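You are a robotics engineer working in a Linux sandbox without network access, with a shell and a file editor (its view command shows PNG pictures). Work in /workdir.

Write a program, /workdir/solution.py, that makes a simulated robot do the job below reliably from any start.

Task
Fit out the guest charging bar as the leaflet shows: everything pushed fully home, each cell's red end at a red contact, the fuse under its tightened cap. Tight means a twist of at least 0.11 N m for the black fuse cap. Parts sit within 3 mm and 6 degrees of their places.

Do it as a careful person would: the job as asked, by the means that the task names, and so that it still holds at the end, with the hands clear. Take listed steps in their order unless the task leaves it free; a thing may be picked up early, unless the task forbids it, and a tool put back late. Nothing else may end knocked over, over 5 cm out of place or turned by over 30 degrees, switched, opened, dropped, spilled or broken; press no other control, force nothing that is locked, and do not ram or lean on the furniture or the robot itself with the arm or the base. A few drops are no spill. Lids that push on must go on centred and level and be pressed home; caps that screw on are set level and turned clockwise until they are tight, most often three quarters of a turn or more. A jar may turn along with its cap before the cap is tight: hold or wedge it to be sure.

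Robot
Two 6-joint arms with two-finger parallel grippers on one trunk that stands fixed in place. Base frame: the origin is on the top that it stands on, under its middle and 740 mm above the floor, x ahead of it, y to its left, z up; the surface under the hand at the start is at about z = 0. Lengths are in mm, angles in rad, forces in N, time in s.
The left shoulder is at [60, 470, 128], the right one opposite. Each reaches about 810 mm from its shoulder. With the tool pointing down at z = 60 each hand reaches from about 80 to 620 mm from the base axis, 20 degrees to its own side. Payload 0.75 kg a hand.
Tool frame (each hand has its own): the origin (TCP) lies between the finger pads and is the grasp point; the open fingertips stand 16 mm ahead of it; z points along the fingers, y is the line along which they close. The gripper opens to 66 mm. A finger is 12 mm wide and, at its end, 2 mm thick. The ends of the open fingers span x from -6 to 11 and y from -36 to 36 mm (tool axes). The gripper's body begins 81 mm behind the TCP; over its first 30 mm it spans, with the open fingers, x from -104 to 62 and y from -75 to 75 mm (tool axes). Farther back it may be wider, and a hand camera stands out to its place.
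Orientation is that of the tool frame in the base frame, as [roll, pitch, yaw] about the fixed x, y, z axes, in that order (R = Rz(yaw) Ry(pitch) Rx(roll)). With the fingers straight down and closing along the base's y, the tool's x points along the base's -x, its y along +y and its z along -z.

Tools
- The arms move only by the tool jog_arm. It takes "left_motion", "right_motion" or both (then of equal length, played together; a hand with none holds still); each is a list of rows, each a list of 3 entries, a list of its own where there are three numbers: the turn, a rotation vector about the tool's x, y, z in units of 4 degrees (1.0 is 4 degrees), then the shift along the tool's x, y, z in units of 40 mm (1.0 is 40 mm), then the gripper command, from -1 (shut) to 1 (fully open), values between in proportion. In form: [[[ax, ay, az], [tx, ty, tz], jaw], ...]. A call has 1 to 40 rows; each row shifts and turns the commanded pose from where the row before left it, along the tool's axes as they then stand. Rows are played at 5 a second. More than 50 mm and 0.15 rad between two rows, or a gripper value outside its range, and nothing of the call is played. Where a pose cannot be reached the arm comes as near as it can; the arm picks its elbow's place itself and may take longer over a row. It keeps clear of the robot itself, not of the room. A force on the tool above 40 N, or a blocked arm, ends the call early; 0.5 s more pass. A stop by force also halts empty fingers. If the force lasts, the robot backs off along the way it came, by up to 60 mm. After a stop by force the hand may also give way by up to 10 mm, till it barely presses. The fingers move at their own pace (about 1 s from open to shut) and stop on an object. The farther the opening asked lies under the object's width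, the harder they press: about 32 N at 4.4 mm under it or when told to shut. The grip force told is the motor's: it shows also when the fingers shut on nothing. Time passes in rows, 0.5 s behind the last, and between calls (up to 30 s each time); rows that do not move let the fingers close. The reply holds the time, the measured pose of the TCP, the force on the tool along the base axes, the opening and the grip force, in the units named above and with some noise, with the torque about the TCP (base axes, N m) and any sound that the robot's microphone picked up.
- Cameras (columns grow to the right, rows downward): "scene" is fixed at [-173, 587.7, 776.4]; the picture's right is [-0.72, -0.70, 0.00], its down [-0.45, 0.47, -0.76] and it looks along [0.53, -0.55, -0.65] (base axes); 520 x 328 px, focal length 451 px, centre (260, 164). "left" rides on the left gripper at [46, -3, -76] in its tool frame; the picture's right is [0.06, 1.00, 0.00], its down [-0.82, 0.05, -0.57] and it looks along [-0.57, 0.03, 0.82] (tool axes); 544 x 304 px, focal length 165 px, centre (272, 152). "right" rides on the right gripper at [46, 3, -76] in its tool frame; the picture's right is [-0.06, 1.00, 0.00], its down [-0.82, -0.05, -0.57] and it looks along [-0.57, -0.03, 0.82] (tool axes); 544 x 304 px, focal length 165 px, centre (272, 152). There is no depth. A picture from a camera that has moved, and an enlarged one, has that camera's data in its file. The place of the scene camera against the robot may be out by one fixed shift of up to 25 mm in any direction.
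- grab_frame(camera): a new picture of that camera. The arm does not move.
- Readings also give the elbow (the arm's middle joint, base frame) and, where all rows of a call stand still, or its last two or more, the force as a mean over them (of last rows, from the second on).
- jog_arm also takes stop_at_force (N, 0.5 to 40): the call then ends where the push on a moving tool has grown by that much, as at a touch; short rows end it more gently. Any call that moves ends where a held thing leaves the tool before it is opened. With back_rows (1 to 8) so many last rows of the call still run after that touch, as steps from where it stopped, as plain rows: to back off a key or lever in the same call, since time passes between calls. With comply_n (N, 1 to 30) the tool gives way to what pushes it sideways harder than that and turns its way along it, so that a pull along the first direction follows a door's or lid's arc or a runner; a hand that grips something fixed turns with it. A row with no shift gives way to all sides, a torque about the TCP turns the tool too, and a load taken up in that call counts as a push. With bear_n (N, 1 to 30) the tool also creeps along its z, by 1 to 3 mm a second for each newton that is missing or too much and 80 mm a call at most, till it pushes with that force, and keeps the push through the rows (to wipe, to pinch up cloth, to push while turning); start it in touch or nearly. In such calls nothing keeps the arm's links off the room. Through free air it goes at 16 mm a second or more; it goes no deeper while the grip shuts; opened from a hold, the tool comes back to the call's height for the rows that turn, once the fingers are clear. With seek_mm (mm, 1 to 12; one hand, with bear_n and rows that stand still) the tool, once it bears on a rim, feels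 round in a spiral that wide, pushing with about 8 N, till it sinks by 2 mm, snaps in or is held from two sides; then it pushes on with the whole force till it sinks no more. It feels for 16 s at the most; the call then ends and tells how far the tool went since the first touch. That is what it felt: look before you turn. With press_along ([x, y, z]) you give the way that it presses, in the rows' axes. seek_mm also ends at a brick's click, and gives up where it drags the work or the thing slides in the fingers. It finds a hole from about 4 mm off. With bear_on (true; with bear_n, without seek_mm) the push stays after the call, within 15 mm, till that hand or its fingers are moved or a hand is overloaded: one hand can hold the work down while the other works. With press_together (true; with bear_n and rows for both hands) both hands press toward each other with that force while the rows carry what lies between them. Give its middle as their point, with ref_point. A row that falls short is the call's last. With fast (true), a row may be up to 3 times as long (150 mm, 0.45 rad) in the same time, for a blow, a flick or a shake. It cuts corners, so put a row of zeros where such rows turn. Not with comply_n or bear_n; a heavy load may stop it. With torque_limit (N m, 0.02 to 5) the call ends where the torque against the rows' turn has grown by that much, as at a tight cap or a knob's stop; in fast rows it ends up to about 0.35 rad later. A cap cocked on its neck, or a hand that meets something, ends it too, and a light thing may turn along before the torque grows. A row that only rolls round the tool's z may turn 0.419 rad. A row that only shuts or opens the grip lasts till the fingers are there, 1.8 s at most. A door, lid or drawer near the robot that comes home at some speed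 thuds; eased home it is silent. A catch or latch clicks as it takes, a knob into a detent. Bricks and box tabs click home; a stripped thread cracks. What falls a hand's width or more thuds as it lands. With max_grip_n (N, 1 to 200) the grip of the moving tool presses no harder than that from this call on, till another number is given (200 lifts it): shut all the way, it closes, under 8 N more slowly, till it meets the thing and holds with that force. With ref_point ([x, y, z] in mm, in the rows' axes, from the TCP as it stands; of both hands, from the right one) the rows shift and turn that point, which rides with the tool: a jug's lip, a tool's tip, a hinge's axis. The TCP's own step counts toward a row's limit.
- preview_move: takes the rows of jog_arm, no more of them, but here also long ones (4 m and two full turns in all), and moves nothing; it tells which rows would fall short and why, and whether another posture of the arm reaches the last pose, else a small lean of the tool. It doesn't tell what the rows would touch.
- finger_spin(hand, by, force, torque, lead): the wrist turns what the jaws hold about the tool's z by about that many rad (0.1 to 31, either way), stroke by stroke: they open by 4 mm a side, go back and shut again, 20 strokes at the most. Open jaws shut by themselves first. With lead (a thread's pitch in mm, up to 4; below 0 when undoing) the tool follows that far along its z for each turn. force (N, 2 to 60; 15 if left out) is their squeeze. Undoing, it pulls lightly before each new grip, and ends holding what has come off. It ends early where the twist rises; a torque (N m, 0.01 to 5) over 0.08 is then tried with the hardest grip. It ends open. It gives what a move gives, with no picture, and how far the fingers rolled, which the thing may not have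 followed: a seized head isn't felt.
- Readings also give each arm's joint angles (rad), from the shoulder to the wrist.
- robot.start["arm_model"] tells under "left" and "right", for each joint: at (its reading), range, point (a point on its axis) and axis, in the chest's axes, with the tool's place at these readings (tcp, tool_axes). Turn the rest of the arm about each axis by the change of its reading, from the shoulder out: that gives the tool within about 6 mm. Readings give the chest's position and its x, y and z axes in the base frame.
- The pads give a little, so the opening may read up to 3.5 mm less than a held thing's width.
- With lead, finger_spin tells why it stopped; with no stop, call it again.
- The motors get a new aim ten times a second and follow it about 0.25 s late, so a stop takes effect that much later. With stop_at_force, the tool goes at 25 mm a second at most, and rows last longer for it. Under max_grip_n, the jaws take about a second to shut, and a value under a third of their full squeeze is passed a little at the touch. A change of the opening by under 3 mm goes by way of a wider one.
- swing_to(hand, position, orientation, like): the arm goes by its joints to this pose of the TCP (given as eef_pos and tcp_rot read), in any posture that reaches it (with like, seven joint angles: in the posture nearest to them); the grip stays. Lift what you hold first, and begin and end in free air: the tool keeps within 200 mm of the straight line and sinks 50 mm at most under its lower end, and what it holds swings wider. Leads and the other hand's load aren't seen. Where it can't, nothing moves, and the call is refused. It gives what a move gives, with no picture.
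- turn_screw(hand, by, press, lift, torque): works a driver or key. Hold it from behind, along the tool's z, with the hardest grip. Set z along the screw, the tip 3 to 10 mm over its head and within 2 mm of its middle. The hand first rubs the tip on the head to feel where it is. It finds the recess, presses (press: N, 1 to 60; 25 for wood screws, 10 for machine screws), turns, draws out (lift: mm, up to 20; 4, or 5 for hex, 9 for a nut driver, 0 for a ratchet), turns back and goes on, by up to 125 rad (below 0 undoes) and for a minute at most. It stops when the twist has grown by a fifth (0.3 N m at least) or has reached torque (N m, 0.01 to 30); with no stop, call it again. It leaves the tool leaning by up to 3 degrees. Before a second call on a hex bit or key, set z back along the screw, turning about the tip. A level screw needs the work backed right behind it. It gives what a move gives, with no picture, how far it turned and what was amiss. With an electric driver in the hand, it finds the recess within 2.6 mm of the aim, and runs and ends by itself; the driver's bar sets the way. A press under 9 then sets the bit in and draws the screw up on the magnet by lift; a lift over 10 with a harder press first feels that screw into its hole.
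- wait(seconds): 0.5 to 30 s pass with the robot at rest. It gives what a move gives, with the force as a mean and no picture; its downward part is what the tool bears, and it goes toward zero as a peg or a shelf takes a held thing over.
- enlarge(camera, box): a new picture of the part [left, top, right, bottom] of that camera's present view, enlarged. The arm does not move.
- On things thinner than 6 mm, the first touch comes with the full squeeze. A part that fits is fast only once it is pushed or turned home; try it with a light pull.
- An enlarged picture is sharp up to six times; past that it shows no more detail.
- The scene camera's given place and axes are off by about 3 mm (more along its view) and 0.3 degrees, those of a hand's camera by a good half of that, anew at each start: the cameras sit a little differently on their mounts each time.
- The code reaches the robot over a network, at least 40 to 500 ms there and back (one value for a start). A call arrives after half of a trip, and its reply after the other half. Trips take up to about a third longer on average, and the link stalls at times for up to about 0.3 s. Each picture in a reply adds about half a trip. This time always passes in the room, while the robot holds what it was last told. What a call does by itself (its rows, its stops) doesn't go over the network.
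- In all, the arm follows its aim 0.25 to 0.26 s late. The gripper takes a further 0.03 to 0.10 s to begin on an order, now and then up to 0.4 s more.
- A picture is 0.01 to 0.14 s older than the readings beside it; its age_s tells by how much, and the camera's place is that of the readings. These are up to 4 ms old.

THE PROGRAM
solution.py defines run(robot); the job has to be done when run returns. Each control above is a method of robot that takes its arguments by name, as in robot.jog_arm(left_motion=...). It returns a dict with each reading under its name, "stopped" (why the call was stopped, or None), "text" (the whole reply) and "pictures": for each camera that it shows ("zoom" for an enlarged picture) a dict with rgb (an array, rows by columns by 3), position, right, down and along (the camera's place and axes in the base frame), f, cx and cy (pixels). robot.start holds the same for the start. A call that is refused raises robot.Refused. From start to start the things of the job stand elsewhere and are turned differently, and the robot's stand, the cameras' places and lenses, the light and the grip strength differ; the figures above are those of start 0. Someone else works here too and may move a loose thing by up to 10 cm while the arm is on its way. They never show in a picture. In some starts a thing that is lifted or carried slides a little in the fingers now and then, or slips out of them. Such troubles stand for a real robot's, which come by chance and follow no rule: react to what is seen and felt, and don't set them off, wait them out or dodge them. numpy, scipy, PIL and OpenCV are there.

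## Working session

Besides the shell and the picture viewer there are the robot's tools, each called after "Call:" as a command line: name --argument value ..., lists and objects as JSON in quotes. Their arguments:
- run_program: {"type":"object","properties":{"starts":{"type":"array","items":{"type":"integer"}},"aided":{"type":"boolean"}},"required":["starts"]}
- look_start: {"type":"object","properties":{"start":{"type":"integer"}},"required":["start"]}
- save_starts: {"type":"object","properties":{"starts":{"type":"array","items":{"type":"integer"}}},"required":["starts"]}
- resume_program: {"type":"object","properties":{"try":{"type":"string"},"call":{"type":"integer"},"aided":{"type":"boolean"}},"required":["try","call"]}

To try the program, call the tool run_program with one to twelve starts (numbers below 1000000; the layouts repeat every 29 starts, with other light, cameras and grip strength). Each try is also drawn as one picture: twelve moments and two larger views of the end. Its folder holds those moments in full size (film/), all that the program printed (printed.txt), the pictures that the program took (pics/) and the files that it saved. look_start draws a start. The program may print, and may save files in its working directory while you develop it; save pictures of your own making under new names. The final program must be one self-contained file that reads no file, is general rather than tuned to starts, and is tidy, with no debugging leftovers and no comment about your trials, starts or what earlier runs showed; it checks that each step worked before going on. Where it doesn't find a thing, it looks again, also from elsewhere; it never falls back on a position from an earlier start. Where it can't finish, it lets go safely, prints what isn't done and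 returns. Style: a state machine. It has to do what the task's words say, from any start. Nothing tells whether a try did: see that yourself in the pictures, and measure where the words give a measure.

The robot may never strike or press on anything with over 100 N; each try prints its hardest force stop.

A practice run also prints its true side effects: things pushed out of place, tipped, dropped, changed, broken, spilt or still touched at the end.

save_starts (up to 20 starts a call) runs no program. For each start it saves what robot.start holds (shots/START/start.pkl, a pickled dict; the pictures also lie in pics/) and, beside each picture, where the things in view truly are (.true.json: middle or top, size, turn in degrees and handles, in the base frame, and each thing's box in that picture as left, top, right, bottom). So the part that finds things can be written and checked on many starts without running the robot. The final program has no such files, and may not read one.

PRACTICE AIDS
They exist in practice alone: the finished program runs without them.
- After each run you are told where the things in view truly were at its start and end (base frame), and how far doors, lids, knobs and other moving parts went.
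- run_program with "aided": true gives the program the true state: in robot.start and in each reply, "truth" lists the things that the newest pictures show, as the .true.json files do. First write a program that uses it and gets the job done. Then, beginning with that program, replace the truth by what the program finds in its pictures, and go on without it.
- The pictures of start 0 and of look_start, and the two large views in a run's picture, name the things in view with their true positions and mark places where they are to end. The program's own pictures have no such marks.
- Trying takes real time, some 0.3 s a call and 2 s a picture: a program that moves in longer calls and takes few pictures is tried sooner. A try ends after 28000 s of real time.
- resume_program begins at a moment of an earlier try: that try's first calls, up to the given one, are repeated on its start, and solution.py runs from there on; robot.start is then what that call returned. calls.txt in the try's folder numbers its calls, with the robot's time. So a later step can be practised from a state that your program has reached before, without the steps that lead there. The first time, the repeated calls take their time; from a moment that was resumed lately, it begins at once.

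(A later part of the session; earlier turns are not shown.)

Call:
run_program --starts '[324,353,331,313,342,318,300,303,306,309,312,315]'

```text
start 324: the program ran to its end; ended at 932 s after 494 calls; force stops 0; side effects: none; picture: runs/029_start324/film.png
truly, at the start (base frame, mm): white usb charger middle [349.0, 320.0, 13.0], turned -145.0 degrees; black usb charger middle [469.0, 345.0, 13.0], turned 31.0 degrees; red travel adaptor middle [414.0, 81.0, 29.0], turned 89.0 degrees; silver battery charger middle [412.0, -9.0, 34.0], turned 89.0 degrees; green blanking plug middle [409.0, -99.0, 24.0], turned 89.0 degrees; yellow night light middle [348.0, 180.0, 12.0], turned -15.0 degrees; teal mini fan middle [482.0, 114.0, 55.0], turned 89.0 degrees; blue flat-pin charger middle [481.0, 34.0, 31.0], turned 89.0 degrees; purple cell middle [451.0, -105.0, 35.0], turned -91.0 degrees; purple cell middle [489.0, -124.0, 35.0], turned 97.0 degrees; black fuse cap middle [403.0, -280.0, 13.0], turned -67.0 degrees; plug block middle [443.0, 40.0, 18.0], turned -91.0 degrees; blue disc middle [290.0, -370.0, 16.0], turned -70.0 degrees; yellow disc middle [420.0, -370.0, 13.0], turned -70.0 degrees; charging bar leaflet middle [630.0, 45.0, 133.0], turned -89.0 degrees; thumb screw middle [318.0, 413.0, 19.0], turned 90.0 degrees
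truly, at the end (base frame, mm): white usb charger middle [280.0, 244.0, 51.0], turned 90.0 degrees; black usb charger middle [280.0, 156.0, 51.0], turned 90.0 degrees; red travel adaptor middle [280.0, 68.0, 45.0], turned 90.0 degrees; silver battery charger middle [280.0, -20.0, 50.0], turned 90.0 degrees; green blanking plug middle [280.0, -108.0, 40.0], turned 90.0 degrees; yellow night light middle [280.0, 243.0, 101.0], turned 92.0 degrees; teal mini fan middle [280.0, 157.0, 111.0], turned 91.0 degrees; blue flat-pin charger middle [280.0, 69.0, 76.0], turned 90.0 degrees; purple cell middle [292.0, -20.0, 73.0], turned 90.0 degrees; purple cell middle [267.0, -20.0, 73.0], turned 90.0 degrees; black fuse cap middle [280.0, -172.0, 53.0], turned -158.0 degrees; circuit board middle [316.0, 459.0, 24.0], turned -90.0 degrees; thumb screw middle [318.0, 413.0, 19.0], turned 90.0 degrees; winder foot middle [300.0, -540.0, 58.0], turned -90.0 degrees; small parts block middle [330.0, 445.0, 10.0], turned -90.0 degrees; yellow fuse middle [366.0, 459.0, 23.0], turned -90.0 degrees
yellow night light, grip: the fingers met something
yellow night light, grip: the fingers met something
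The bar is fitted out.

start 353: the program ran to its end; ended at 953 s after 491 calls; force stops 1, the hardest at 40 N; side effects: none; picture: runs/029_start353/film.png
truly, at the start (base frame, mm): white usb charger middle [349.0, 320.0, 13.0], turned -145.0 degrees; black usb charger middle [469.0, 345.0, 13.0], turned 31.0 degrees; red travel adaptor middle [414.0, 81.0, 29.0], turned 89.0 degrees; silver battery charger middle [412.0, -9.0, 34.0], turned 89.0 degrees; green blanking plug middle [409.0, -99.0, 24.0], turned 89.0 degrees; yellow night light middle [348.0, 180.0, 12.0], turned -15.0 degrees; teal mini fan middle [482.0, 114.0, 55.0], turned 89.0 degrees; blue flat-pin charger middle [481.0, 34.0, 31.0], turned 89.0 degrees; purple cell middle [451.0, -105.0, 35.0], turned -91.0 degrees; purple cell middle [489.0, -124.0, 35.0], turned 97.0 degrees; black fuse cap middle [403.0, -280.0, 13.0], turned -67.0 degrees; plug block middle [443.0, 40.0, 18.0], turned -91.0 degrees; blue disc middle [290.0, -370.0, 16.0], turned -70.0 degrees; yellow disc middle [420.0, -370.0, 13.0], turned -70.0 degrees; charging bar leaflet middle [630.0, 45.0, 133.0], turned -89.0 degrees; thumb screw middle [318.0, 413.0, 19.0], turned 90.0 degrees
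truly, at the end (base frame, mm): white usb charger middle [280.0, 244.0, 51.0], turned 90.0 degrees; black usb charger middle [280.0, 156.0, 51.0], turned 90.0 degrees; red travel adaptor middle [280.0, 68.0, 45.0], turned -90.0 degrees; silver battery charger middle [280.0, -20.0, 50.0], turned 90.0 degrees; green blanking plug middle [280.0, -108.0, 40.0], turned -90.0 degrees; yellow night light middle [280.0, 243.0, 101.0], turned 90.0 degrees; teal mini fan middle [280.0, 157.0, 111.0], turned 90.0 degrees; blue flat-pin charger middle [280.0, 69.0, 76.0], turned 91.0 degrees; purple cell middle [292.0, -20.0, 73.0], turned 90.0 degrees; purple cell middle [267.0, -20.0, 73.0], turned 90.0 degrees; black fuse cap middle [280.0, -172.0, 53.0], turned -174.0 degrees; circuit board middle [316.0, 459.0, 24.0], turned -90.0 degrees; thumb screw middle [318.0, 413.0, 19.0], turned 90.0 degrees; winder foot middle [300.0, -540.0, 58.0], turned -90.0 degrees; yellow fuse middle [366.0, 459.0, 23.0], turned -90.0 degrees; small parts block middle [330.0, 445.0, 10.0], turned -90.0 degrees
silver battery charger, grip: the fingers met something
The bar is fitted out.

start 331: the program ran to its end; ended at 1100 s after 499 calls; force stops 0; side effects: none; picture: runs/029_start331/film.png
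truly, at the start (base frame, mm): ceramic fuse middle [378.0, -245.0, 20.0], turned 90.0 degrees; white usb charger middle [386.0, 235.0, 13.0], turned -95.0 degrees; black usb charger middle [198.0, 229.0, 13.0], turned -162.0 degrees; red travel adaptor middle [348.0, 0.0, 29.0], turned 90.0 degrees; silver battery charger middle [348.0, -90.0, 34.0], turned 90.0 degrees; green blanking plug middle [294.0, -181.0, 14.0], turned -87.0 degrees; yellow night light middle [291.0, 175.0, 30.0], turned 19.0 degrees; teal mini fan middle [416.0, 35.0, 55.0], turned 90.0 degrees; blue flat-pin charger middle [292.0, 9.0, 23.0], turned 84.0 degrees; purple cell middle [389.0, -185.0, 35.0], turned -90.0 degrees; purple cell middle [427.0, -185.0, 35.0], turned 90.0 degrees; black fuse cap middle [397.0, -301.0, 13.0], turned 173.0 degrees; plug block middle [378.0, -40.0, 18.0], turned -90.0 degrees; charging bar leaflet middle [567.0, -57.0, 133.0], turned -92.0 degrees; thumb screw middle [312.0, 313.0, 19.0], turned 90.0 degrees; thumb screw middle [268.0, 313.0, 19.0], turned 90.0 degrees
truly, at the end (base frame, mm): ceramic fuse middle [230.0, -272.0, 45.0], turned -106.0 degrees; white usb charger middle [230.0, 144.0, 51.0], turned 90.0 degrees; black usb charger middle [230.0, 56.0, 51.0], turned 90.0 degrees; red travel adaptor middle [230.0, -32.0, 45.0], turned 90.0 degrees; silver battery charger middle [230.0, -120.0, 50.0], turned 90.0 degrees; green blanking plug middle [230.0, -208.0, 40.0], turned 90.0 degrees; yellow night light middle [230.0, 144.0, 101.0], turned 90.0 degrees; teal mini fan middle [230.0, 57.0, 111.0], turned 89.0 degrees; blue flat-pin charger middle [230.0, -32.0, 75.0], turned 90.0 degrees; purple cell middle [242.0, -120.0, 73.0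], turned 90.0 degrees; purple cell middle [217.0, -120.0, 73.0], turned 90.0 degrees; black fuse cap middle [230.0, -272.0, 53.0], turned 59.0 degrees; blue disc middle [240.0, -470.0, 16.0], turned -70.0 degrees; circuit board middle [266.0, 359.0, 24.0], turned -90.0 degrees; battery case middle [245.0, 580.0, 11.0], turned -90.0 degrees; yellow fuse middle [316.0, 359.0, 23.0], turned -90.0 degrees
green blanking plug, grip: the fingers met something
The bar is fitted out.

start 313: the program ran to its end; ended at 1058 s after 522 calls; force stops 1, the hardest at 46 N; side effects: none; picture: runs/029_start313/film.png
truly, at the start (base frame, mm): white usb charger middle [272.0, 226.0, 13.0], turned 69.0 degrees; black usb charger middle [433.0, 253.0, 13.0], turned -77.0 degrees; red travel adaptor middle [348.0, 0.0, 29.0], turned 90.0 degrees; silver battery charger middle [348.0, -90.0, 34.0], turned 90.0 degrees; green blanking plug middle [294.0, -185.0, 14.0], turned 93.0 degrees; yellow night light middle [292.0, -122.0, 11.0], turned -167.0 degrees; teal mini fan middle [416.0, 35.0, 55.0], turned 90.0 degrees; blue flat-pin charger middle [465.0, 90.0, 17.0], turned 90.0 degrees; purple cell middle [390.0, -185.0, 35.0], turned -90.0 degrees; purple cell middle [428.0, -185.0, 35.0], turned 90.0 degrees; black fuse cap middle [162.0, -311.0, 13.0], turned 35.0 degrees; power bank leaflet middle [573.0, 580.0, 133.0], turned -90.0 degrees; yellow fuse middle [316.0, 359.0, 23.0], turned -90.0 degrees; orange case lid middle [370.0, 580.0, 9.0], turned -90.0 degrees; circuit board middle [266.0, 359.0, 24.0], turned -90.0 degrees; thumb screw middle [312.0, 313.0, 19.0], turned 90.0 degrees
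truly, at the end (base frame, mm): white usb charger middle [230.0, 144.0, 51.0], turned 90.0 degrees; black usb charger middle [230.0, 57.0, 51.0], turned 90.0 degrees; red travel adaptor middle [230.0, -32.0, 45.0], turned -90.0 degrees; silver battery charger middle [230.0, -120.0, 50.0], turned 90.0 degrees; green blanking plug middle [230.0, -208.0, 40.0], turned -90.0 degrees; yellow night light middle [230.0, 144.0, 101.0], turned -92.0 degrees; teal mini fan middle [230.0, 58.0, 111.0], turned 90.0 degrees; blue flat-pin charger middle [230.0, -32.0, 75.0], turned 89.0 degrees; purple cell middle [242.0, -120.0, 73.0], turned 90.0 degrees; purple cell middle [217.0, -120.0, 73.0], turned 90.0 degrees; black fuse cap middle [230.0, -272.0, 53.0], turned -49.0 degrees; blue disc middle [240.0, -470.0, 16.0], turned -70.0 degrees; circuit board middle [266.0, 359.0, 24.0], turned -90.0 degrees; yellow fuse middle [316.0, 359.0, 23.0], turned -90.0 degrees; yellow disc middle [370.0, -470.0, 13.0], turned -70.0 degrees; small parts block middle [280.0, 345.0, 10.0], turned -90.0 degrees
The bar is fitted out.

start 342: the program ran to its end; ended at 1118 s after 532 calls; force stops 0; side effects: none; picture: runs/029_start342/film.png
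truly, at the start (base frame, mm): white usb charger middle [272.0, 226.0, 13.0], turned 69.0 degrees; black usb charger middle [433.0, 253.0, 13.0], turned -77.0 degrees; red travel adaptor middle [348.0, 0.0, 29.0], turned 90.0 degrees; silver battery charger middle [348.0, -90.0, 34.0], turned 90.0 degrees; green blanking plug middle [294.0, -185.0, 14.0], turned 93.0 degrees; yellow night light middle [292.0, -122.0, 11.0], turned -167.0 degrees; teal mini fan middle [416.0, 35.0, 55.0], turned 90.0 degrees; blue flat-pin charger middle [465.0, 90.0, 17.0], turned 90.0 degrees; purple cell middle [389.0, -185.0, 35.0], turned -90.0 degrees; purple cell middle [427.0, -185.0, 35.0], turned 90.0 degrees; black fuse cap middle [162.0, -311.0, 13.0], turned 35.0 degrees; power bank leaflet middle [574.0, 580.0, 133.0], turned -90.0 degrees; yellow fuse middle [316.0, 359.0, 23.0], turned -90.0 degrees; orange case lid middle [370.0, 580.0, 9.0], turned -90.0 degrees; circuit board middle [266.0, 359.0, 24.0], turned -90.0 degrees; thumb screw middle [312.0, 313.0, 19.0], turned 90.0 degrees
truly, at the end (base frame, mm): white usb charger middle [230.0, 144.0, 51.0], turned -90.0 degrees; black usb charger middle [230.0, 56.0, 51.0], turned 90.0 degrees; red travel adaptor middle [230.0, -32.0, 45.0], turned 90.0 degrees; silver battery charger middle [230.0, -120.0, 50.0], turned 90.0 degrees; green blanking plug middle [230.0, -208.0, 40.0], turned -90.0 degrees; yellow night light middle [231.0, 143.0, 101.0], turned -89.0 degrees; teal mini fan middle [228.0, 54.0, 111.0], turned 91.0 degrees; blue flat-pin charger middle [230.0, -32.0, 75.0], turned 89.0 degrees; purple cell middle [242.0, -120.0, 73.0], turned 90.0 degrees; purple cell middle [218.0, -120.0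, 73.0], turned 89.0 degrees; black fuse cap middle [230.0, -272.0, 53.0], turned 132.0 degrees; blue disc middle [240.0, -470.0, 16.0], turned -70.0 degrees; yellow fuse middle [316.0, 359.0, 23.0], turned -90.0 degrees; yellow disc middle [370.0, -470.0, 13.0], turned -70.0 degrees; small parts block middle [280.0, 345.0, 10.0], turned -90.0 degrees; thumb screw middle [268.0, 313.0, 19.0], turned 90.0 degrees
green blanking plug, grip: the fingers met something
yellow night light, set_down: stopped in row 16 (right hand): the held thing left the tool; the commanded pose
yellow night light, search: it was not where it had been
The bar is fitted out.

start 318: the program ran to its end; ended at 966 s after 524 calls; force stops 0; side effects: none; picture: runs/029_start318/film.png
truly, at the start (base frame, mm): ceramic fuse middle [428.0, -295.0, 20.0], turned 90.0 degrees; white usb charger middle [458.0, 176.0, 13.0], turned 64.0 degrees; black usb charger middle [345.0, 91.0, 28.0], turned 90.0 degrees; red travel adaptor middle [398.0, -50.0, 29.0], turned 90.0 degrees; silver battery charger middle [355.0, -214.0, 33.0], turned 97.0 degrees; green blanking plug middle [344.0, -300.0, 15.0], turned 96.0 degrees; yellow night light middle [352.0, 150.0, 30.0], turned 66.0 degrees; teal mini fan middle [466.0, -15.0, 55.0], turned 90.0 degrees; blue flat-pin charger middle [466.0, -95.0, 31.0], turned 90.0 degrees; purple cell middle [440.0, -235.0, 35.0], turned -90.0 degrees; purple cell middle [478.0, -235.0, 35.0], turned 90.0 degrees; black fuse cap middle [498.0, -384.0, 13.0], turned 20.0 degrees; plug block middle [428.0, -90.0, 18.0], turned -90.0 degrees; thumb screw middle [362.0, 263.0, 19.0], turned 90.0 degrees; thumb screw middle [318.0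, 263.0, 19.0], turned 90.0 degrees; charging bar leaflet middle [618.0, -111.0, 133.0], turned -91.0 degrees
truly, at the end (base frame, mm): ceramic fuse middle [280.0, -322.0, 45.0], turned -77.0 degrees; white usb charger middle [280.0, 94.0, 51.0], turned -90.0 degrees; black usb charger middle [280.0, 6.0, 51.0], turned -90.0 degrees; red travel adaptor middle [280.0, -82.0, 45.0], turned -90.0 degrees; silver battery charger middle [280.0, -170.0, 50.0], turned 90.0 degrees; green blanking plug middle [280.0, -258.0, 40.0], turned -90.0 degrees; yellow night light middle [280.0, 94.0, 101.0], turned 90.0 degrees; teal mini fan middle [280.0, 6.0, 111.0], turned 90.0 degrees; blue flat-pin charger middle [280.0, -82.0, 75.0], turned 90.0 degrees; purple cell middle [292.0, -170.0, 73.0], turned 90.0 degrees; purple cell middle [267.0, -170.0, 73.0], turned 90.0 degrees; black fuse cap middle [280.0, -322.0, 53.0], turned 41.0 degrees; blue disc middle [290.0, -520.0, 16.0], turned -70.0 degrees; battery case middle [295.0, 530.0, 11.0], turned -90.0 degrees; circuit board middle [316.0, 309.0, 24.0], turned -90.0 degrees; yellow disc middle [420.0, -520.0, 13.0], turned -70.0 degrees
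The bar is fitted out.

start 300: the program ran to its end; ended at 966 s after 476 calls; force stops 0; side effects: none; picture: runs/029_start300/film.png
truly, at the start (base frame, mm): ceramic fuse middle [428.0, -245.0, 20.0], turned 90.0 degrees; white usb charger middle [356.0, 228.0, 13.0], turned -110.0 degrees; black usb charger middle [349.0, 117.0, 34.0], turned 27.0 degrees; red travel adaptor middle [398.0, 0.0, 29.0], turned 90.0 degrees; silver battery charger middle [398.0, -90.0, 34.0], turned 90.0 degrees; green blanking plug middle [228.0, -360.0, 19.0], turned -123.0 degrees; yellow night light middle [428.0, 245.0, 30.0], turned -135.0 degrees; teal mini fan middle [466.0, 35.0, 55.0], turned 90.0 degrees; blue flat-pin charger middle [508.0, 200.0, 23.0], turned -88.0 degrees; purple cell middle [439.0, -185.0, 35.0], turned -90.0 degrees; purple cell middle [477.0, -185.0, 35.0], turned 90.0 degrees; black fuse cap middle [540.0, -308.0, 13.0], turned 177.0 degrees; plug block middle [428.0, -40.0, 18.0], turned -90.0 degrees; thumb screw middle [362.0, 313.0, 19.0], turned 90.0 degrees; thumb screw middle [318.0, 313.0, 19.0], turned 90.0 degrees; charging bar leaflet middle [617.0, -48.0, 133.0], turned -88.0 degrees
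truly, at the end (base frame, mm): ceramic fuse middle [279.0, -272.0, 45.0], turned 99.0 degrees; white usb charger middle [280.0, 144.0, 51.0], turned 90.0 degrees; black usb charger middle [280.0, 56.0, 51.0], turned 90.0 degrees; red travel adaptor middle [280.0, -32.0, 45.0], turned 90.0 degrees; silver battery charger middle [280.0, -120.0, 50.0], turned 90.0 degrees; green blanking plug middle [280.0, -208.0, 40.0], turned -90.0 degrees; yellow night light middle [280.0, 144.0, 101.0], turned 90.0 degrees; teal mini fan middle [280.0, 56.0, 111.0], turned 89.0 degrees; blue flat-pin charger middle [280.0, -32.0, 75.0], turned -90.0 degrees; purple cell middle [268.0, -120.0, 73.0], turned 90.0 degrees; purple cell middle [292.0, -120.0, 73.0], turned 90.0 degrees; black fuse cap middle [280.0, -272.0, 53.0], turned -131.0 degrees; blue disc middle [290.0, -470.0, 16.0], turned -70.0 degrees; battery case middle [295.0, 580.0, 11.0], turned -90.0 degrees; circuit board middle [316.0, 359.0, 24.0], turned -90.0 degrees; yellow fuse middle [366.0, 359.0, 23.0], turned -90.0 degrees
silver battery charger, carry: stopped in row 5 (right hand): the held thing left the tool; the commanded pose
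silver battery charger, search: it was not where it had been
The bar is fitted out.

start 303: the program ran to its end; ended at 995 s after 461 calls; force stops 0; side effects: none; picture: runs/029_start303/film.png
truly, at the start (base frame, mm): ceramic fuse middle [428.0, -295.0, 20.0], turned 89.0 degrees; white usb charger middle [574.0, 153.0, 13.0], turned -48.0 degrees; black usb charger middle [346.0, -13.0, 27.0], turned 90.0 degrees; red travel adaptor middle [402.0, 175.0, 24.0], turned 98.0 degrees; silver battery charger middle [399.0, -140.0, 34.0], turned 89.0 degrees; green blanking plug middle [572.0, -395.0, 19.0], turned 108.0 degrees; yellow night light middle [469.0, 64.0, 45.0], turned 89.0 degrees; teal mini fan middle [469.0, -16.0, 55.0], turned 89.0 degrees; blue flat-pin charger middle [488.0, -361.0, 14.0], turned 166.0 degrees; purple cell middle [440.0, -235.0, 35.0], turned -91.0 degrees; purple cell middle [478.0, -236.0, 35.0], turned 89.0 degrees; black fuse cap middle [219.0, -290.0, 13.0], turned -144.0 degrees; plug block middle [430.0, -90.0, 18.0], turned -91.0 degrees; thumb screw middle [362.0, 263.0, 19.0], turned 90.0 degrees; thumb screw middle [318.0, 263.0, 19.0], turned 90.0 degrees; small parts block middle [330.0, 295.0, 10.0], turned -90.0 degrees
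truly, at the end (base frame, mm): ceramic fuse middle [280.0, -322.0, 45.0], turned -108.0 degrees; white usb charger middle [655.0, 137.0, 13.0], turned -35.0 degrees; black usb charger middle [280.0, 6.0, 51.0], turned -90.0 degrees; red travel adaptor middle [280.0, -82.0, 45.0], turned -90.0 degrees; silver battery charger middle [280.0, -170.0, 50.0], turned 90.0 degrees; green blanking plug middle [280.0, -258.0, 40.0], turned 90.0 degrees; yellow night light middle [469.0, 64.0, 45.0], turned 89.0 degrees; teal mini fan middle [468.0, -16.0, 55.0], turned 89.0 degrees; blue flat-pin charger middle [488.0, -361.0, 14.0], turned 166.0 degrees; purple cell middle [267.0, -170.0, 73.0], turned 90.0 degrees; purple cell middle [292.0, -170.0, 73.0], turned 90.0 degrees; black fuse cap middle [280.0, -322.0, 53.0], turned 115.0 degrees; blue disc middle [290.0, -520.0, 16.0], turned -70.0 degrees; battery case middle [295.0, 530.0, 11.0], turned -90.0 degrees; circuit board middle [316.0, 309.0, 24.0], turned -90.0 degrees; orange case lid middle [420.0, 530.0, 9.0], turned -90.0 degrees
white USB charger, approach: it is no longer there
white USB charger, search: it was not where it had been
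white USB charger, plan: no grip reaches it
white USB charger, plan: no grip reaches it
white USB charger, search: it was not where it had been
white USB charger, grip: the fingers did not close on it as planned
white USB charger, search: it was not where it had been
white USB charger, search: it was not where it had been
white USB charger, search: it was not where it had been
white USB charger, search: it was not where it had been
white USB charger, search: it was not where it had been
solution.py:1978: UserWarning: Gimbal lock detected. Setting third angle to zero since it is not possible to uniquely determine all angles.
  state = getattr(self, state.name.lower())()
white USB charger, approach: it is no longer there
Not done: white USB charger, blue flat-pin charger, teal mini fan, yellow night light

start 306: the program ran to its end; ended at 864 s after 470 calls; force stops 0; side effects: none; picture: runs/029_start306/film.png
truly, at the start (base frame, mm): white usb charger middle [398.0, 200.0, 35.0], turned 90.0 degrees; black usb charger middle [406.0, 296.0, 13.0], turned 156.0 degrees; red travel adaptor middle [398.0, 50.0, 29.0], turned 90.0 degrees; silver battery charger middle [398.0, -40.0, 34.0], turned 90.0 degrees; green blanking plug middle [500.0, -260.0, 19.0], turned -165.0 degrees; yellow night light middle [338.0, -62.0, 30.0], turned -169.0 degrees; teal mini fan middle [466.0, 85.0, 55.0], turned 90.0 degrees; blue flat-pin charger middle [518.0, 98.0, 21.0], turned -180.0 degrees; purple cell middle [440.0, -135.0, 35.0], turned -90.0 degrees; purple cell middle [478.0, -135.0, 35.0], turned 90.0 degrees; black fuse cap middle [287.0, -328.0, 13.0], turned 39.0 degrees; plug block middle [428.0, 10.0, 18.0], turned -90.0 degrees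; blue disc middle [290.0, -420.0, 16.0], turned -70.0 degrees; yellow disc middle [420.0, -420.0, 13.0], turned -70.0 degrees; thumb screw middle [318.0, 363.0, 19.0], turned 90.0 degrees; charging bar leaflet middle [629.0, -10.0, 133.0], turned -90.0 degrees
truly, at the end (base frame, mm): white usb charger middle [280.0, 194.0, 51.0], turned 90.0 degrees; black usb charger middle [280.0, 106.0, 51.0], turned 90.0 degrees; red travel adaptor middle [280.0, 18.0, 45.0], turned 90.0 degrees; silver battery charger middle [280.0, -70.0, 50.0], turned 90.0 degrees; green blanking plug middle [280.0, -158.0, 40.0], turned -90.0 degrees; yellow night light middle [280.0, 194.0, 101.0], turned -91.0 degrees; teal mini fan middle [280.0, 107.0, 111.0], turned 89.0 degrees; blue flat-pin charger middle [280.0, 18.0, 75.0], turned 91.0 degrees; purple cell middle [292.0, -70.0, 73.0], turned 90.0 degrees; purple cell middle [267.0, -70.0, 73.0], turned 90.0 degrees; black fuse cap middle [280.0, -222.0, 53.0], turned -42.0 degrees; circuit board middle [316.0, 409.0, 24.0], turned -90.0 degrees; blue disc middle [290.0, -420.0, 16.0], turned -70.0 degrees; thumb screw middle [318.0, 363.0, 19.0], turned 90.0 degrees; winder foot middle [300.0, -590.0, 58.0], turned -90.0 degrees; yellow fuse middle [366.0, 409.0, 23.0], turned -90.0 degrees
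solution.py:1978: UserWarning: Gimbal lock detected. Setting third angle to zero since it is not possible to uniquely determine all angles.
  state = getattr(self, state.name.lower())()
The bar is fitted out.

start 309: the program ran to its end; ended at 1179 s after 543 calls; force stops 0; side effects: none; picture: runs/029_start309/film.png
truly, at the start (base frame, mm): ceramic fuse middle [428.0, -245.0, 20.0], turned 90.0 degrees; white usb charger middle [432.0, 250.0, 13.0], turned -177.0 degrees; black usb charger middle [549.0, 205.0, 13.0], turned 58.0 degrees; red travel adaptor middle [398.0, 0.0, 29.0], turned 90.0 degrees; silver battery charger middle [398.0, -90.0, 34.0], turned 90.0 degrees; green blanking plug middle [398.0, -180.0, 24.0], turned 90.0 degrees; yellow night light middle [339.0, 35.0, 30.0], turned 132.0 degrees; teal mini fan middle [466.0, 35.0, 55.0], turned 90.0 degrees; blue flat-pin charger middle [497.0, -351.0, 23.0], turned 100.0 degrees; purple cell middle [440.0, -185.0, 35.0], turned -90.0 degrees; purple cell middle [478.0, -185.0, 35.0], turned 90.0 degrees; black fuse cap middle [410.0, -375.0, 13.0], turned -75.0 degrees; plug block middle [428.0, -40.0, 18.0], turned -90.0 degrees; thumb screw middle [362.0, 313.0, 19.0], turned 90.0 degrees; thumb screw middle [318.0, 313.0, 19.0], turned 90.0 degrees; charging bar leaflet middle [623.0, -66.0, 133.0], turned -88.0 degrees
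truly, at the end (base frame, mm): ceramic fuse middle [280.0, -272.0, 45.0], turned 92.0 degrees; white usb charger middle [280.0, 144.0, 51.0], turned 90.0 degrees; black usb charger middle [280.0, 56.0, 51.0], turned 90.0 degrees; red travel adaptor middle [280.0, -32.0, 45.0], turned 90.0 degrees; silver battery charger middle [280.0, -120.0, 50.0], turned 90.0 degrees; green blanking plug middle [280.0, -208.0, 40.0], turned 90.0 degrees; yellow night light middle [280.0, 145.0, 101.0], turned -90.0 degrees; teal mini fan middle [280.0, 58.0, 111.0], turned 91.0 degrees; blue flat-pin charger middle [280.0, -32.0, 75.0], turned -91.0 degrees; purple cell middle [267.0, -120.0, 73.0], turned 90.0 degrees; purple cell middle [292.0, -120.0, 73.0], turned 91.0 degrees; black fuse cap middle [280.0, -272.0, 53.0], turned -100.0 degrees; blue disc middle [290.0, -470.0, 16.0], turned -70.0 degrees; battery case middle [295.0, 580.0, 11.0], turned -90.0 degrees; circuit board middle [316.0, 359.0, 24.0], turned -90.0 degrees; yellow fuse middle [366.0, 359.0, 23.0], turned -90.0 degrees
blue flat-pin charger, approach: it is no longer there
blue flat-pin charger, search: it was not where it had been
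The bar is fitted out.

start 312: the program ran to its end; ended at 1003 s after 471 calls; force stops 0; side effects: none; picture: runs/029_start312/film.png
truly, at the start (base frame, mm): white usb charger middle [345.0, 225.0, 28.0], turned 90.0 degrees; black usb charger middle [518.0, 145.0, 21.0], turned -90.0 degrees; red travel adaptor middle [398.0, 100.0, 29.0], turned 90.0 degrees; silver battery charger middle [464.0, 337.0, 29.0], turned 117.0 degrees; green blanking plug middle [342.0, -58.0, 14.0], turned -90.0 degrees; yellow night light middle [376.0, 335.0, 30.0], turned -129.0 degrees; teal mini fan middle [466.0, 135.0, 55.0], turned 90.0 degrees; blue flat-pin charger middle [348.0, -164.0, 28.0], turned 31.0 degrees; purple cell middle [440.0, -85.0, 35.0], turned -90.0 degrees; purple cell middle [478.0, -85.0, 35.0], turned 90.0 degrees; black fuse cap middle [462.0, -223.0, 13.0], turned 142.0 degrees; plug block middle [428.0, 60.0, 18.0], turned -90.0 degrees; charging bar leaflet middle [629.0, 40.0, 133.0], turned -90.0 degrees; thumb screw middle [318.0, 413.0, 19.0], turned 90.0 degrees; thumb screw middle [362.0, 413.0, 19.0], turned 90.0 degrees; blue disc middle [290.0, -370.0, 16.0], turned -70.0 degrees
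truly, at the end (base frame, mm): white usb charger middle [280.0, 244.0, 51.0], turned -90.0 degrees; black usb charger middle [280.0, 156.0, 51.0], turned -90.0 degrees; red travel adaptor middle [280.0, 68.0, 45.0], turned 90.0 degrees; silver battery charger middle [280.0, -20.0, 50.0], turned 90.0 degrees; green blanking plug middle [280.0, -108.0, 40.0], turned 90.0 degrees; yellow night light middle [279.0, 244.0, 101.0], turned 88.0 degrees; teal mini fan middle [279.0, 156.0, 111.0], turned -90.0 degrees; blue flat-pin charger middle [280.0, 67.0, 76.0], turned 90.0 degrees; purple cell middle [292.0, -20.0, 73.0], turned 90.0 degrees; purple cell middle [267.0, -20.0, 73.0], turned 90.0 degrees; black fuse cap middle [280.0, -172.0, 53.0], turned -89.0 degrees; circuit board middle [316.0, 459.0, 24.0], turned -90.0 degrees; thumb screw middle [318.0, 413.0, 19.0], turned 90.0 degrees; winder foot middle [300.0, -540.0, 58.0], turned -90.0 degrees; small parts block middle [330.0, 445.0, 10.0], turned -90.0 degrees; yellow fuse middle [366.0, 459.0, 23.0], turned -90.0 degrees
The bar is fitted out.

start 315: the program ran to its end; ended at 974 s after 473 calls; force stops 0; side effects: none; picture: runs/029_start315/film.png
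truly, at the start (base frame, mm): ceramic fuse middle [415.0, -193.0, 20.0], turned 89.0 degrees; white usb charger middle [396.0, 202.0, 35.0], turned 89.0 degrees; black usb charger middle [394.0, 127.0, 35.0], turned 89.0 degrees; red travel adaptor middle [392.0, 52.0, 29.0], turned 89.0 degrees; silver battery charger middle [389.0, -38.0, 34.0], turned 89.0 degrees; green blanking plug middle [498.0, -314.0, 19.0], turned 131.0 degrees; yellow night light middle [359.0, 280.0, 30.0], turned -130.0 degrees; teal mini fan middle [461.0, 86.0, 55.0], turned 89.0 degrees; blue flat-pin charger middle [409.0, -253.0, 23.0], turned 167.0 degrees; purple cell middle [428.0, -134.0, 35.0], turned -91.0 degrees; purple cell middle [466.0, -135.0, 35.0], turned 89.0 degrees; black fuse cap middle [314.0, -286.0, 13.0], turned -35.0 degrees; plug block middle [421.0, 12.0, 18.0], turned -91.0 degrees; thumb screw middle [318.0, 363.0, 19.0], turned 90.0 degrees; thumb screw middle [362.0, 363.0, 19.0], turned 90.0 degrees; small parts block middle [330.0, 395.0, 10.0], turned -90.0 degrees
truly, at the end (base frame, mm): ceramic fuse middle [280.0, -221.0, 45.0], turned 75.0 degrees; white usb charger middle [280.0, 194.0, 51.0], turned -90.0 degrees; black usb charger middle [280.0, 106.0, 51.0], turned 90.0 degrees; red travel adaptor middle [280.0, 18.0, 45.0], turned 90.0 degrees; silver battery charger middle [280.0, -70.0, 50.0], turned 90.0 degrees; green blanking plug middle [280.0, -158.0, 40.0], turned 90.0 degrees; yellow night light middle [281.0, 194.0, 101.0], turned -92.0 degrees; teal mini fan middle [279.0, 107.0, 111.0], turned 90.0 degrees; blue flat-pin charger middle [280.0, 18.0, 75.0], turned -90.0 degrees; purple cell middle [293.0, -70.0, 73.0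], turned 90.0 degrees; purple cell middle [268.0, -70.0, 73.0], turned 90.0 degrees; black fuse cap middle [280.0, -222.0, 53.0], turned 146.0 degrees; circuit board middle [316.0, 409.0, 24.0], turned -90.0 degrees; blue disc middle [290.0, -420.0, 16.0], turned -70.0 degrees; thumb screw middle [318.0, 363.0, 19.0], turned 90.0 degrees; yellow fuse middle [366.0, 409.0, 23.0], turned -90.0 degrees
The bar is fitted out.
```

```bash
cd /workdir/dev; grep -n "white USB" ../runs/029_start303/log.txt | head -1; awk '/== LOCATE white/{f=1} f' ../runs/029_start303/log.txt | grep -v "found [bty]" | cut -c1-200 | head -150
```

```text
21:[42 71s] found white USB charger [566.5 151.2 13. 90. 0. 132.7] 0.63 1.00
[336 691s] == LOCATE white USB charger cpu 91
[340 698s] located [568. 151.9 13. 90. 0. 132.2] [0.64 0.64 0.64] 1.00 moved [ 1.5 0.7 0. -0. -0. -0.5]
[340 698s] == PLAN white USB charger cpu 95
[340 698s] leg left w 40 tilt -180.00 tool [577.4 171.3 32.6 180. -15. -47.8] goal [ 180.2 74.8 13. 90. 0. -120. ] False
[340 698s] == APPROACH white USB charger cpu 95
[343 706s] near [-0.8 -1.7 -1. -1. -0.1 0.2] 0.69 0.79 185.41 1.00
[345 708s] near [ 0.5 0.7 0.2 -0.1 0. -0. ] 0.53 0.01 183.22 1.00
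[345 708s] SETBACK it is no longer there
[345 708s] == RECOVER white USB charger cpu 95
[346 711s] == CHOOSE white USB charger cpu 95
[346 711s] == LOCATE white USB charger cpu 95
[350 716s] located [ 581.8 141.6 11.4 -105.2 -86.4 135.9] [0.07 0. 0. ] 1.00 moved [ 14.7 -8.6 -0.6 -75.3 100.8 115.8]
[350 716s] == SEARCH white USB charger cpu 97
[354 723s] searched [649.2 133.6 13. 90. -0. 144.4] 0.68 1.00
[354 723s] SETBACK it was not where it had been
[354 723s] == RECOVER white USB charger cpu 98
[354 723s] == CHOOSE white USB charger cpu 98
[354 723s] == LOCATE white USB charger cpu 98
[358 735s] located [650.5 134. 13. 90. -0. 145.3] [0.72 0.72 0.72] 1.00 moved [ 1.3 0.5 -0. 0. -0. 1. ]
[358 735s] == PLAN white USB charger cpu 102
[358 735s] SETBACK no grip reaches it
[358 735s] == RECOVER white USB charger cpu 103
[358 735s] == CHOOSE white USB charger cpu 103
[358 735s] == LOCATE white USB charger cpu 103
[362 750s] located [650.5 133.7 13. -90. -0. -35. ] [0.68 0.68 0.68] 1.00 moved [ 0. -0.3 -0. -0. 0. -0.3]
[362 750s] == PLAN white USB charger cpu 107
[362 750s] SETBACK no grip reaches it
[362 750s] == RECOVER white USB charger cpu 108
[362 750s] == SURVEY white USB charger cpu 108
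[388 792s] found white USB charger [ 533.9 -236.6 46.3 88.1 -14.1 -179.6] 0.46 1.00
[388 792s] == CHOOSE white USB charger cpu 143
[388 792s] == LOCATE white USB charger cpu 143
[393 832s] located [ 534.3 -215.7 22.9 0. -0. -91.6] [0.36 0.34 0.33] 1.00 moved [ 0.4 20.9 -23.3 74.5 56.4 58.3]
[393 832s] == SEARCH white USB charger cpu 146
[397 841s] searched [ 518.9 -187.2 35.3 90. 0. 0.7] 0.29 1.00
[397 841s] SETBACK it was not where it had been
[397 841s] == RECOVER white USB charger cpu 150
[397 841s] == CHOOSE white USB charger cpu 150
[397 841s] == LOCATE white USB charger cpu 150
[401 850s] located [ 525.9 -206.8 20.2 35.7 -0.8 88.8] [0.28 0.5 0.41] 1.00 moved [ 7. -19.7 -15.1 -41.8 -42.5 80.5]
[401 850s] == PLAN white USB charger cpu 154
[401 850s] leg right w 38 tilt -40.00 tool [ 535.2 -207.4 47.9 -179.2 -4.3 -1.2] goal [281.6 97.4 40. 0. 0. 90.5] True
[401 850s] == APPROACH white USB charger cpu 154
[404 861s] near [ 0.9 -0.1 0.3 -0.6 0.9 -0.8] 0.44 0.31 169.12 1.00
[406 863s] near [ 1.9 -0.4 0. 0.1 -0.7 0.2] 0.42 0.38 165.53 0.99
[406 863s] == GRIP white USB charger cpu 154
[407 865s] miss 18 [-0.26 -0.87 -0.12] [4.1, 2.7, 4.7]
[410 869s] miss 0 [ 0.56 -0.63 0.94] [17.3, 10.9, -1.2]
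[411 873s] opening 0.30 of 38 miss [0.53 0.39 0.05] 0.10
[412 875s] SETBACK the fingers did not close on it as planned
[412 875s] == RECOVER white USB charger cpu 154
[413 877s] == CHOOSE white USB charger cpu 154
[413 877s] == LOCATE white USB charger cpu 154
[417 881s] located [ 537.5 -185.5 47.2 -79.1 -90. 168.1] [0.28 0. 0.36] 1.00 moved [ 8.9 21.9 26.6 85.8 -30.1 -27.4]
[417 881s] == SEARCH white USB charger cpu 157
[421 888s] searched [508.3 -30.3 19.8 48.3 -42.2 91.9] 0.39 0.99
[421 888s] SETBACK it was not where it had been
[421 888s] == RECOVER white USB charger cpu 168
[421 888s] == CHOOSE white USB charger cpu 168
[421 888s] == LOCATE white USB charger cpu 168
[425 907s] located [506.9 -27.1 13.4 57.6 -16.5 86.9] [0.21 0.21 0. ] 1.00 moved [ -1.4 3.2 -6.3 -25.6 8.5 -0.3]
[425 907s] == SEARCH white USB charger cpu 170
[429 915s] searched [ 540.3 -360.5 31.3 32.5 72. 75.2] 0.96 1.00
[429 915s] SETBACK it was not where it had been
[429 915s] == RECOVER white USB charger cpu 176
[429 915s] == CHOOSE white USB charger cpu 176
[429 915s] == LOCATE white USB charger cpu 176
[433 927s] located [ 550.2 -345.6 28.6 -8. -10.2 -89.6] [0.11 0. 0.19] 1.00 moved [ 10. 14.9 -2.7 58.5 -27.1 30.4]
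[433 927s] == SEARCH white USB charger cpu 178
[437 934s] searched [ 537.4 -276.6 51.2 67.6 -83.7 20.5] 0.39 1.00
[437 934s] SETBACK it was not where it had been
[437 934s] == RECOVER white USB charger cpu 183
[437 934s] == CHOOSE white USB charger cpu 183
[437 934s] == LOCATE white USB charger cpu 183
[441 945s] located [ 539.4 -289.5 36.7 -4.7 4.6 87.1] [0.19 0.33 0.32] 1.00 moved [ 2.1 -12.9 -14.6 -92.6 -4.5 0.6]
[441 945s] == SEARCH white USB charger cpu 185
[445 953s] searched [ 537.8 -280.6 41.5 4.2 18.3 -83.9] 0.45 0.70
[445 953s] SETBACK it was not where it had been
[445 953s] == RECOVER white USB charger cpu 193
[445 953s] == CHOOSE white USB charger cpu 193
[445 953s] == LOCATE white USB charger cpu 193
[449 965s] located [ 534.4 -257.4 68. -90.6 -81.7 179.6] [0.31 0.31 0.31] 0.82 moved [-3.5 23.2 26.5 71.4 -1.3 2.7]
[449 965s] == SEARCH white USB charger cpu 196
[453 972s] searched [ 538.3 -218.4 42.5 3.5 -3. -91.6] 0.38 1.00
[453 972s] SETBACK it was not where it had been
[453 972s] == RECOVER white USB charger cpu 204
[453 972s] == CHOOSE white USB charger cpu 204
[453 972s] == LOCATE white USB charger cpu 204
[457 984s] located [ 539.5 -230.1 71.6 85.6 -61.4 -176.4] [0.34 0.35 0.2 ] 0.98 moved [ 1.2 -11.6 29.1 -82.3 -18.2 -23.5]
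[457 984s] == PLAN white USB charger cpu 206
[457 984s] leg right w 26 tilt 90.00 tool [ 534.9 -205.6 81.3 -151.5 2.1 -90.3] goal [ 181.6 -170. 19. 0. -90. 0. ] False
[457 984s] == APPROACH white USB charger cpu 207
[460 991s] near [-0.8 1. 0.1 -1.1 0.1 -0.3] 0.28 0.08 162.42 0.98
[460 991s] SETBACK it is no longer there
[460 991s] == RECOVER white USB charger cpu 207
[460 991s] == FINISH white USB charger cpu 207
```

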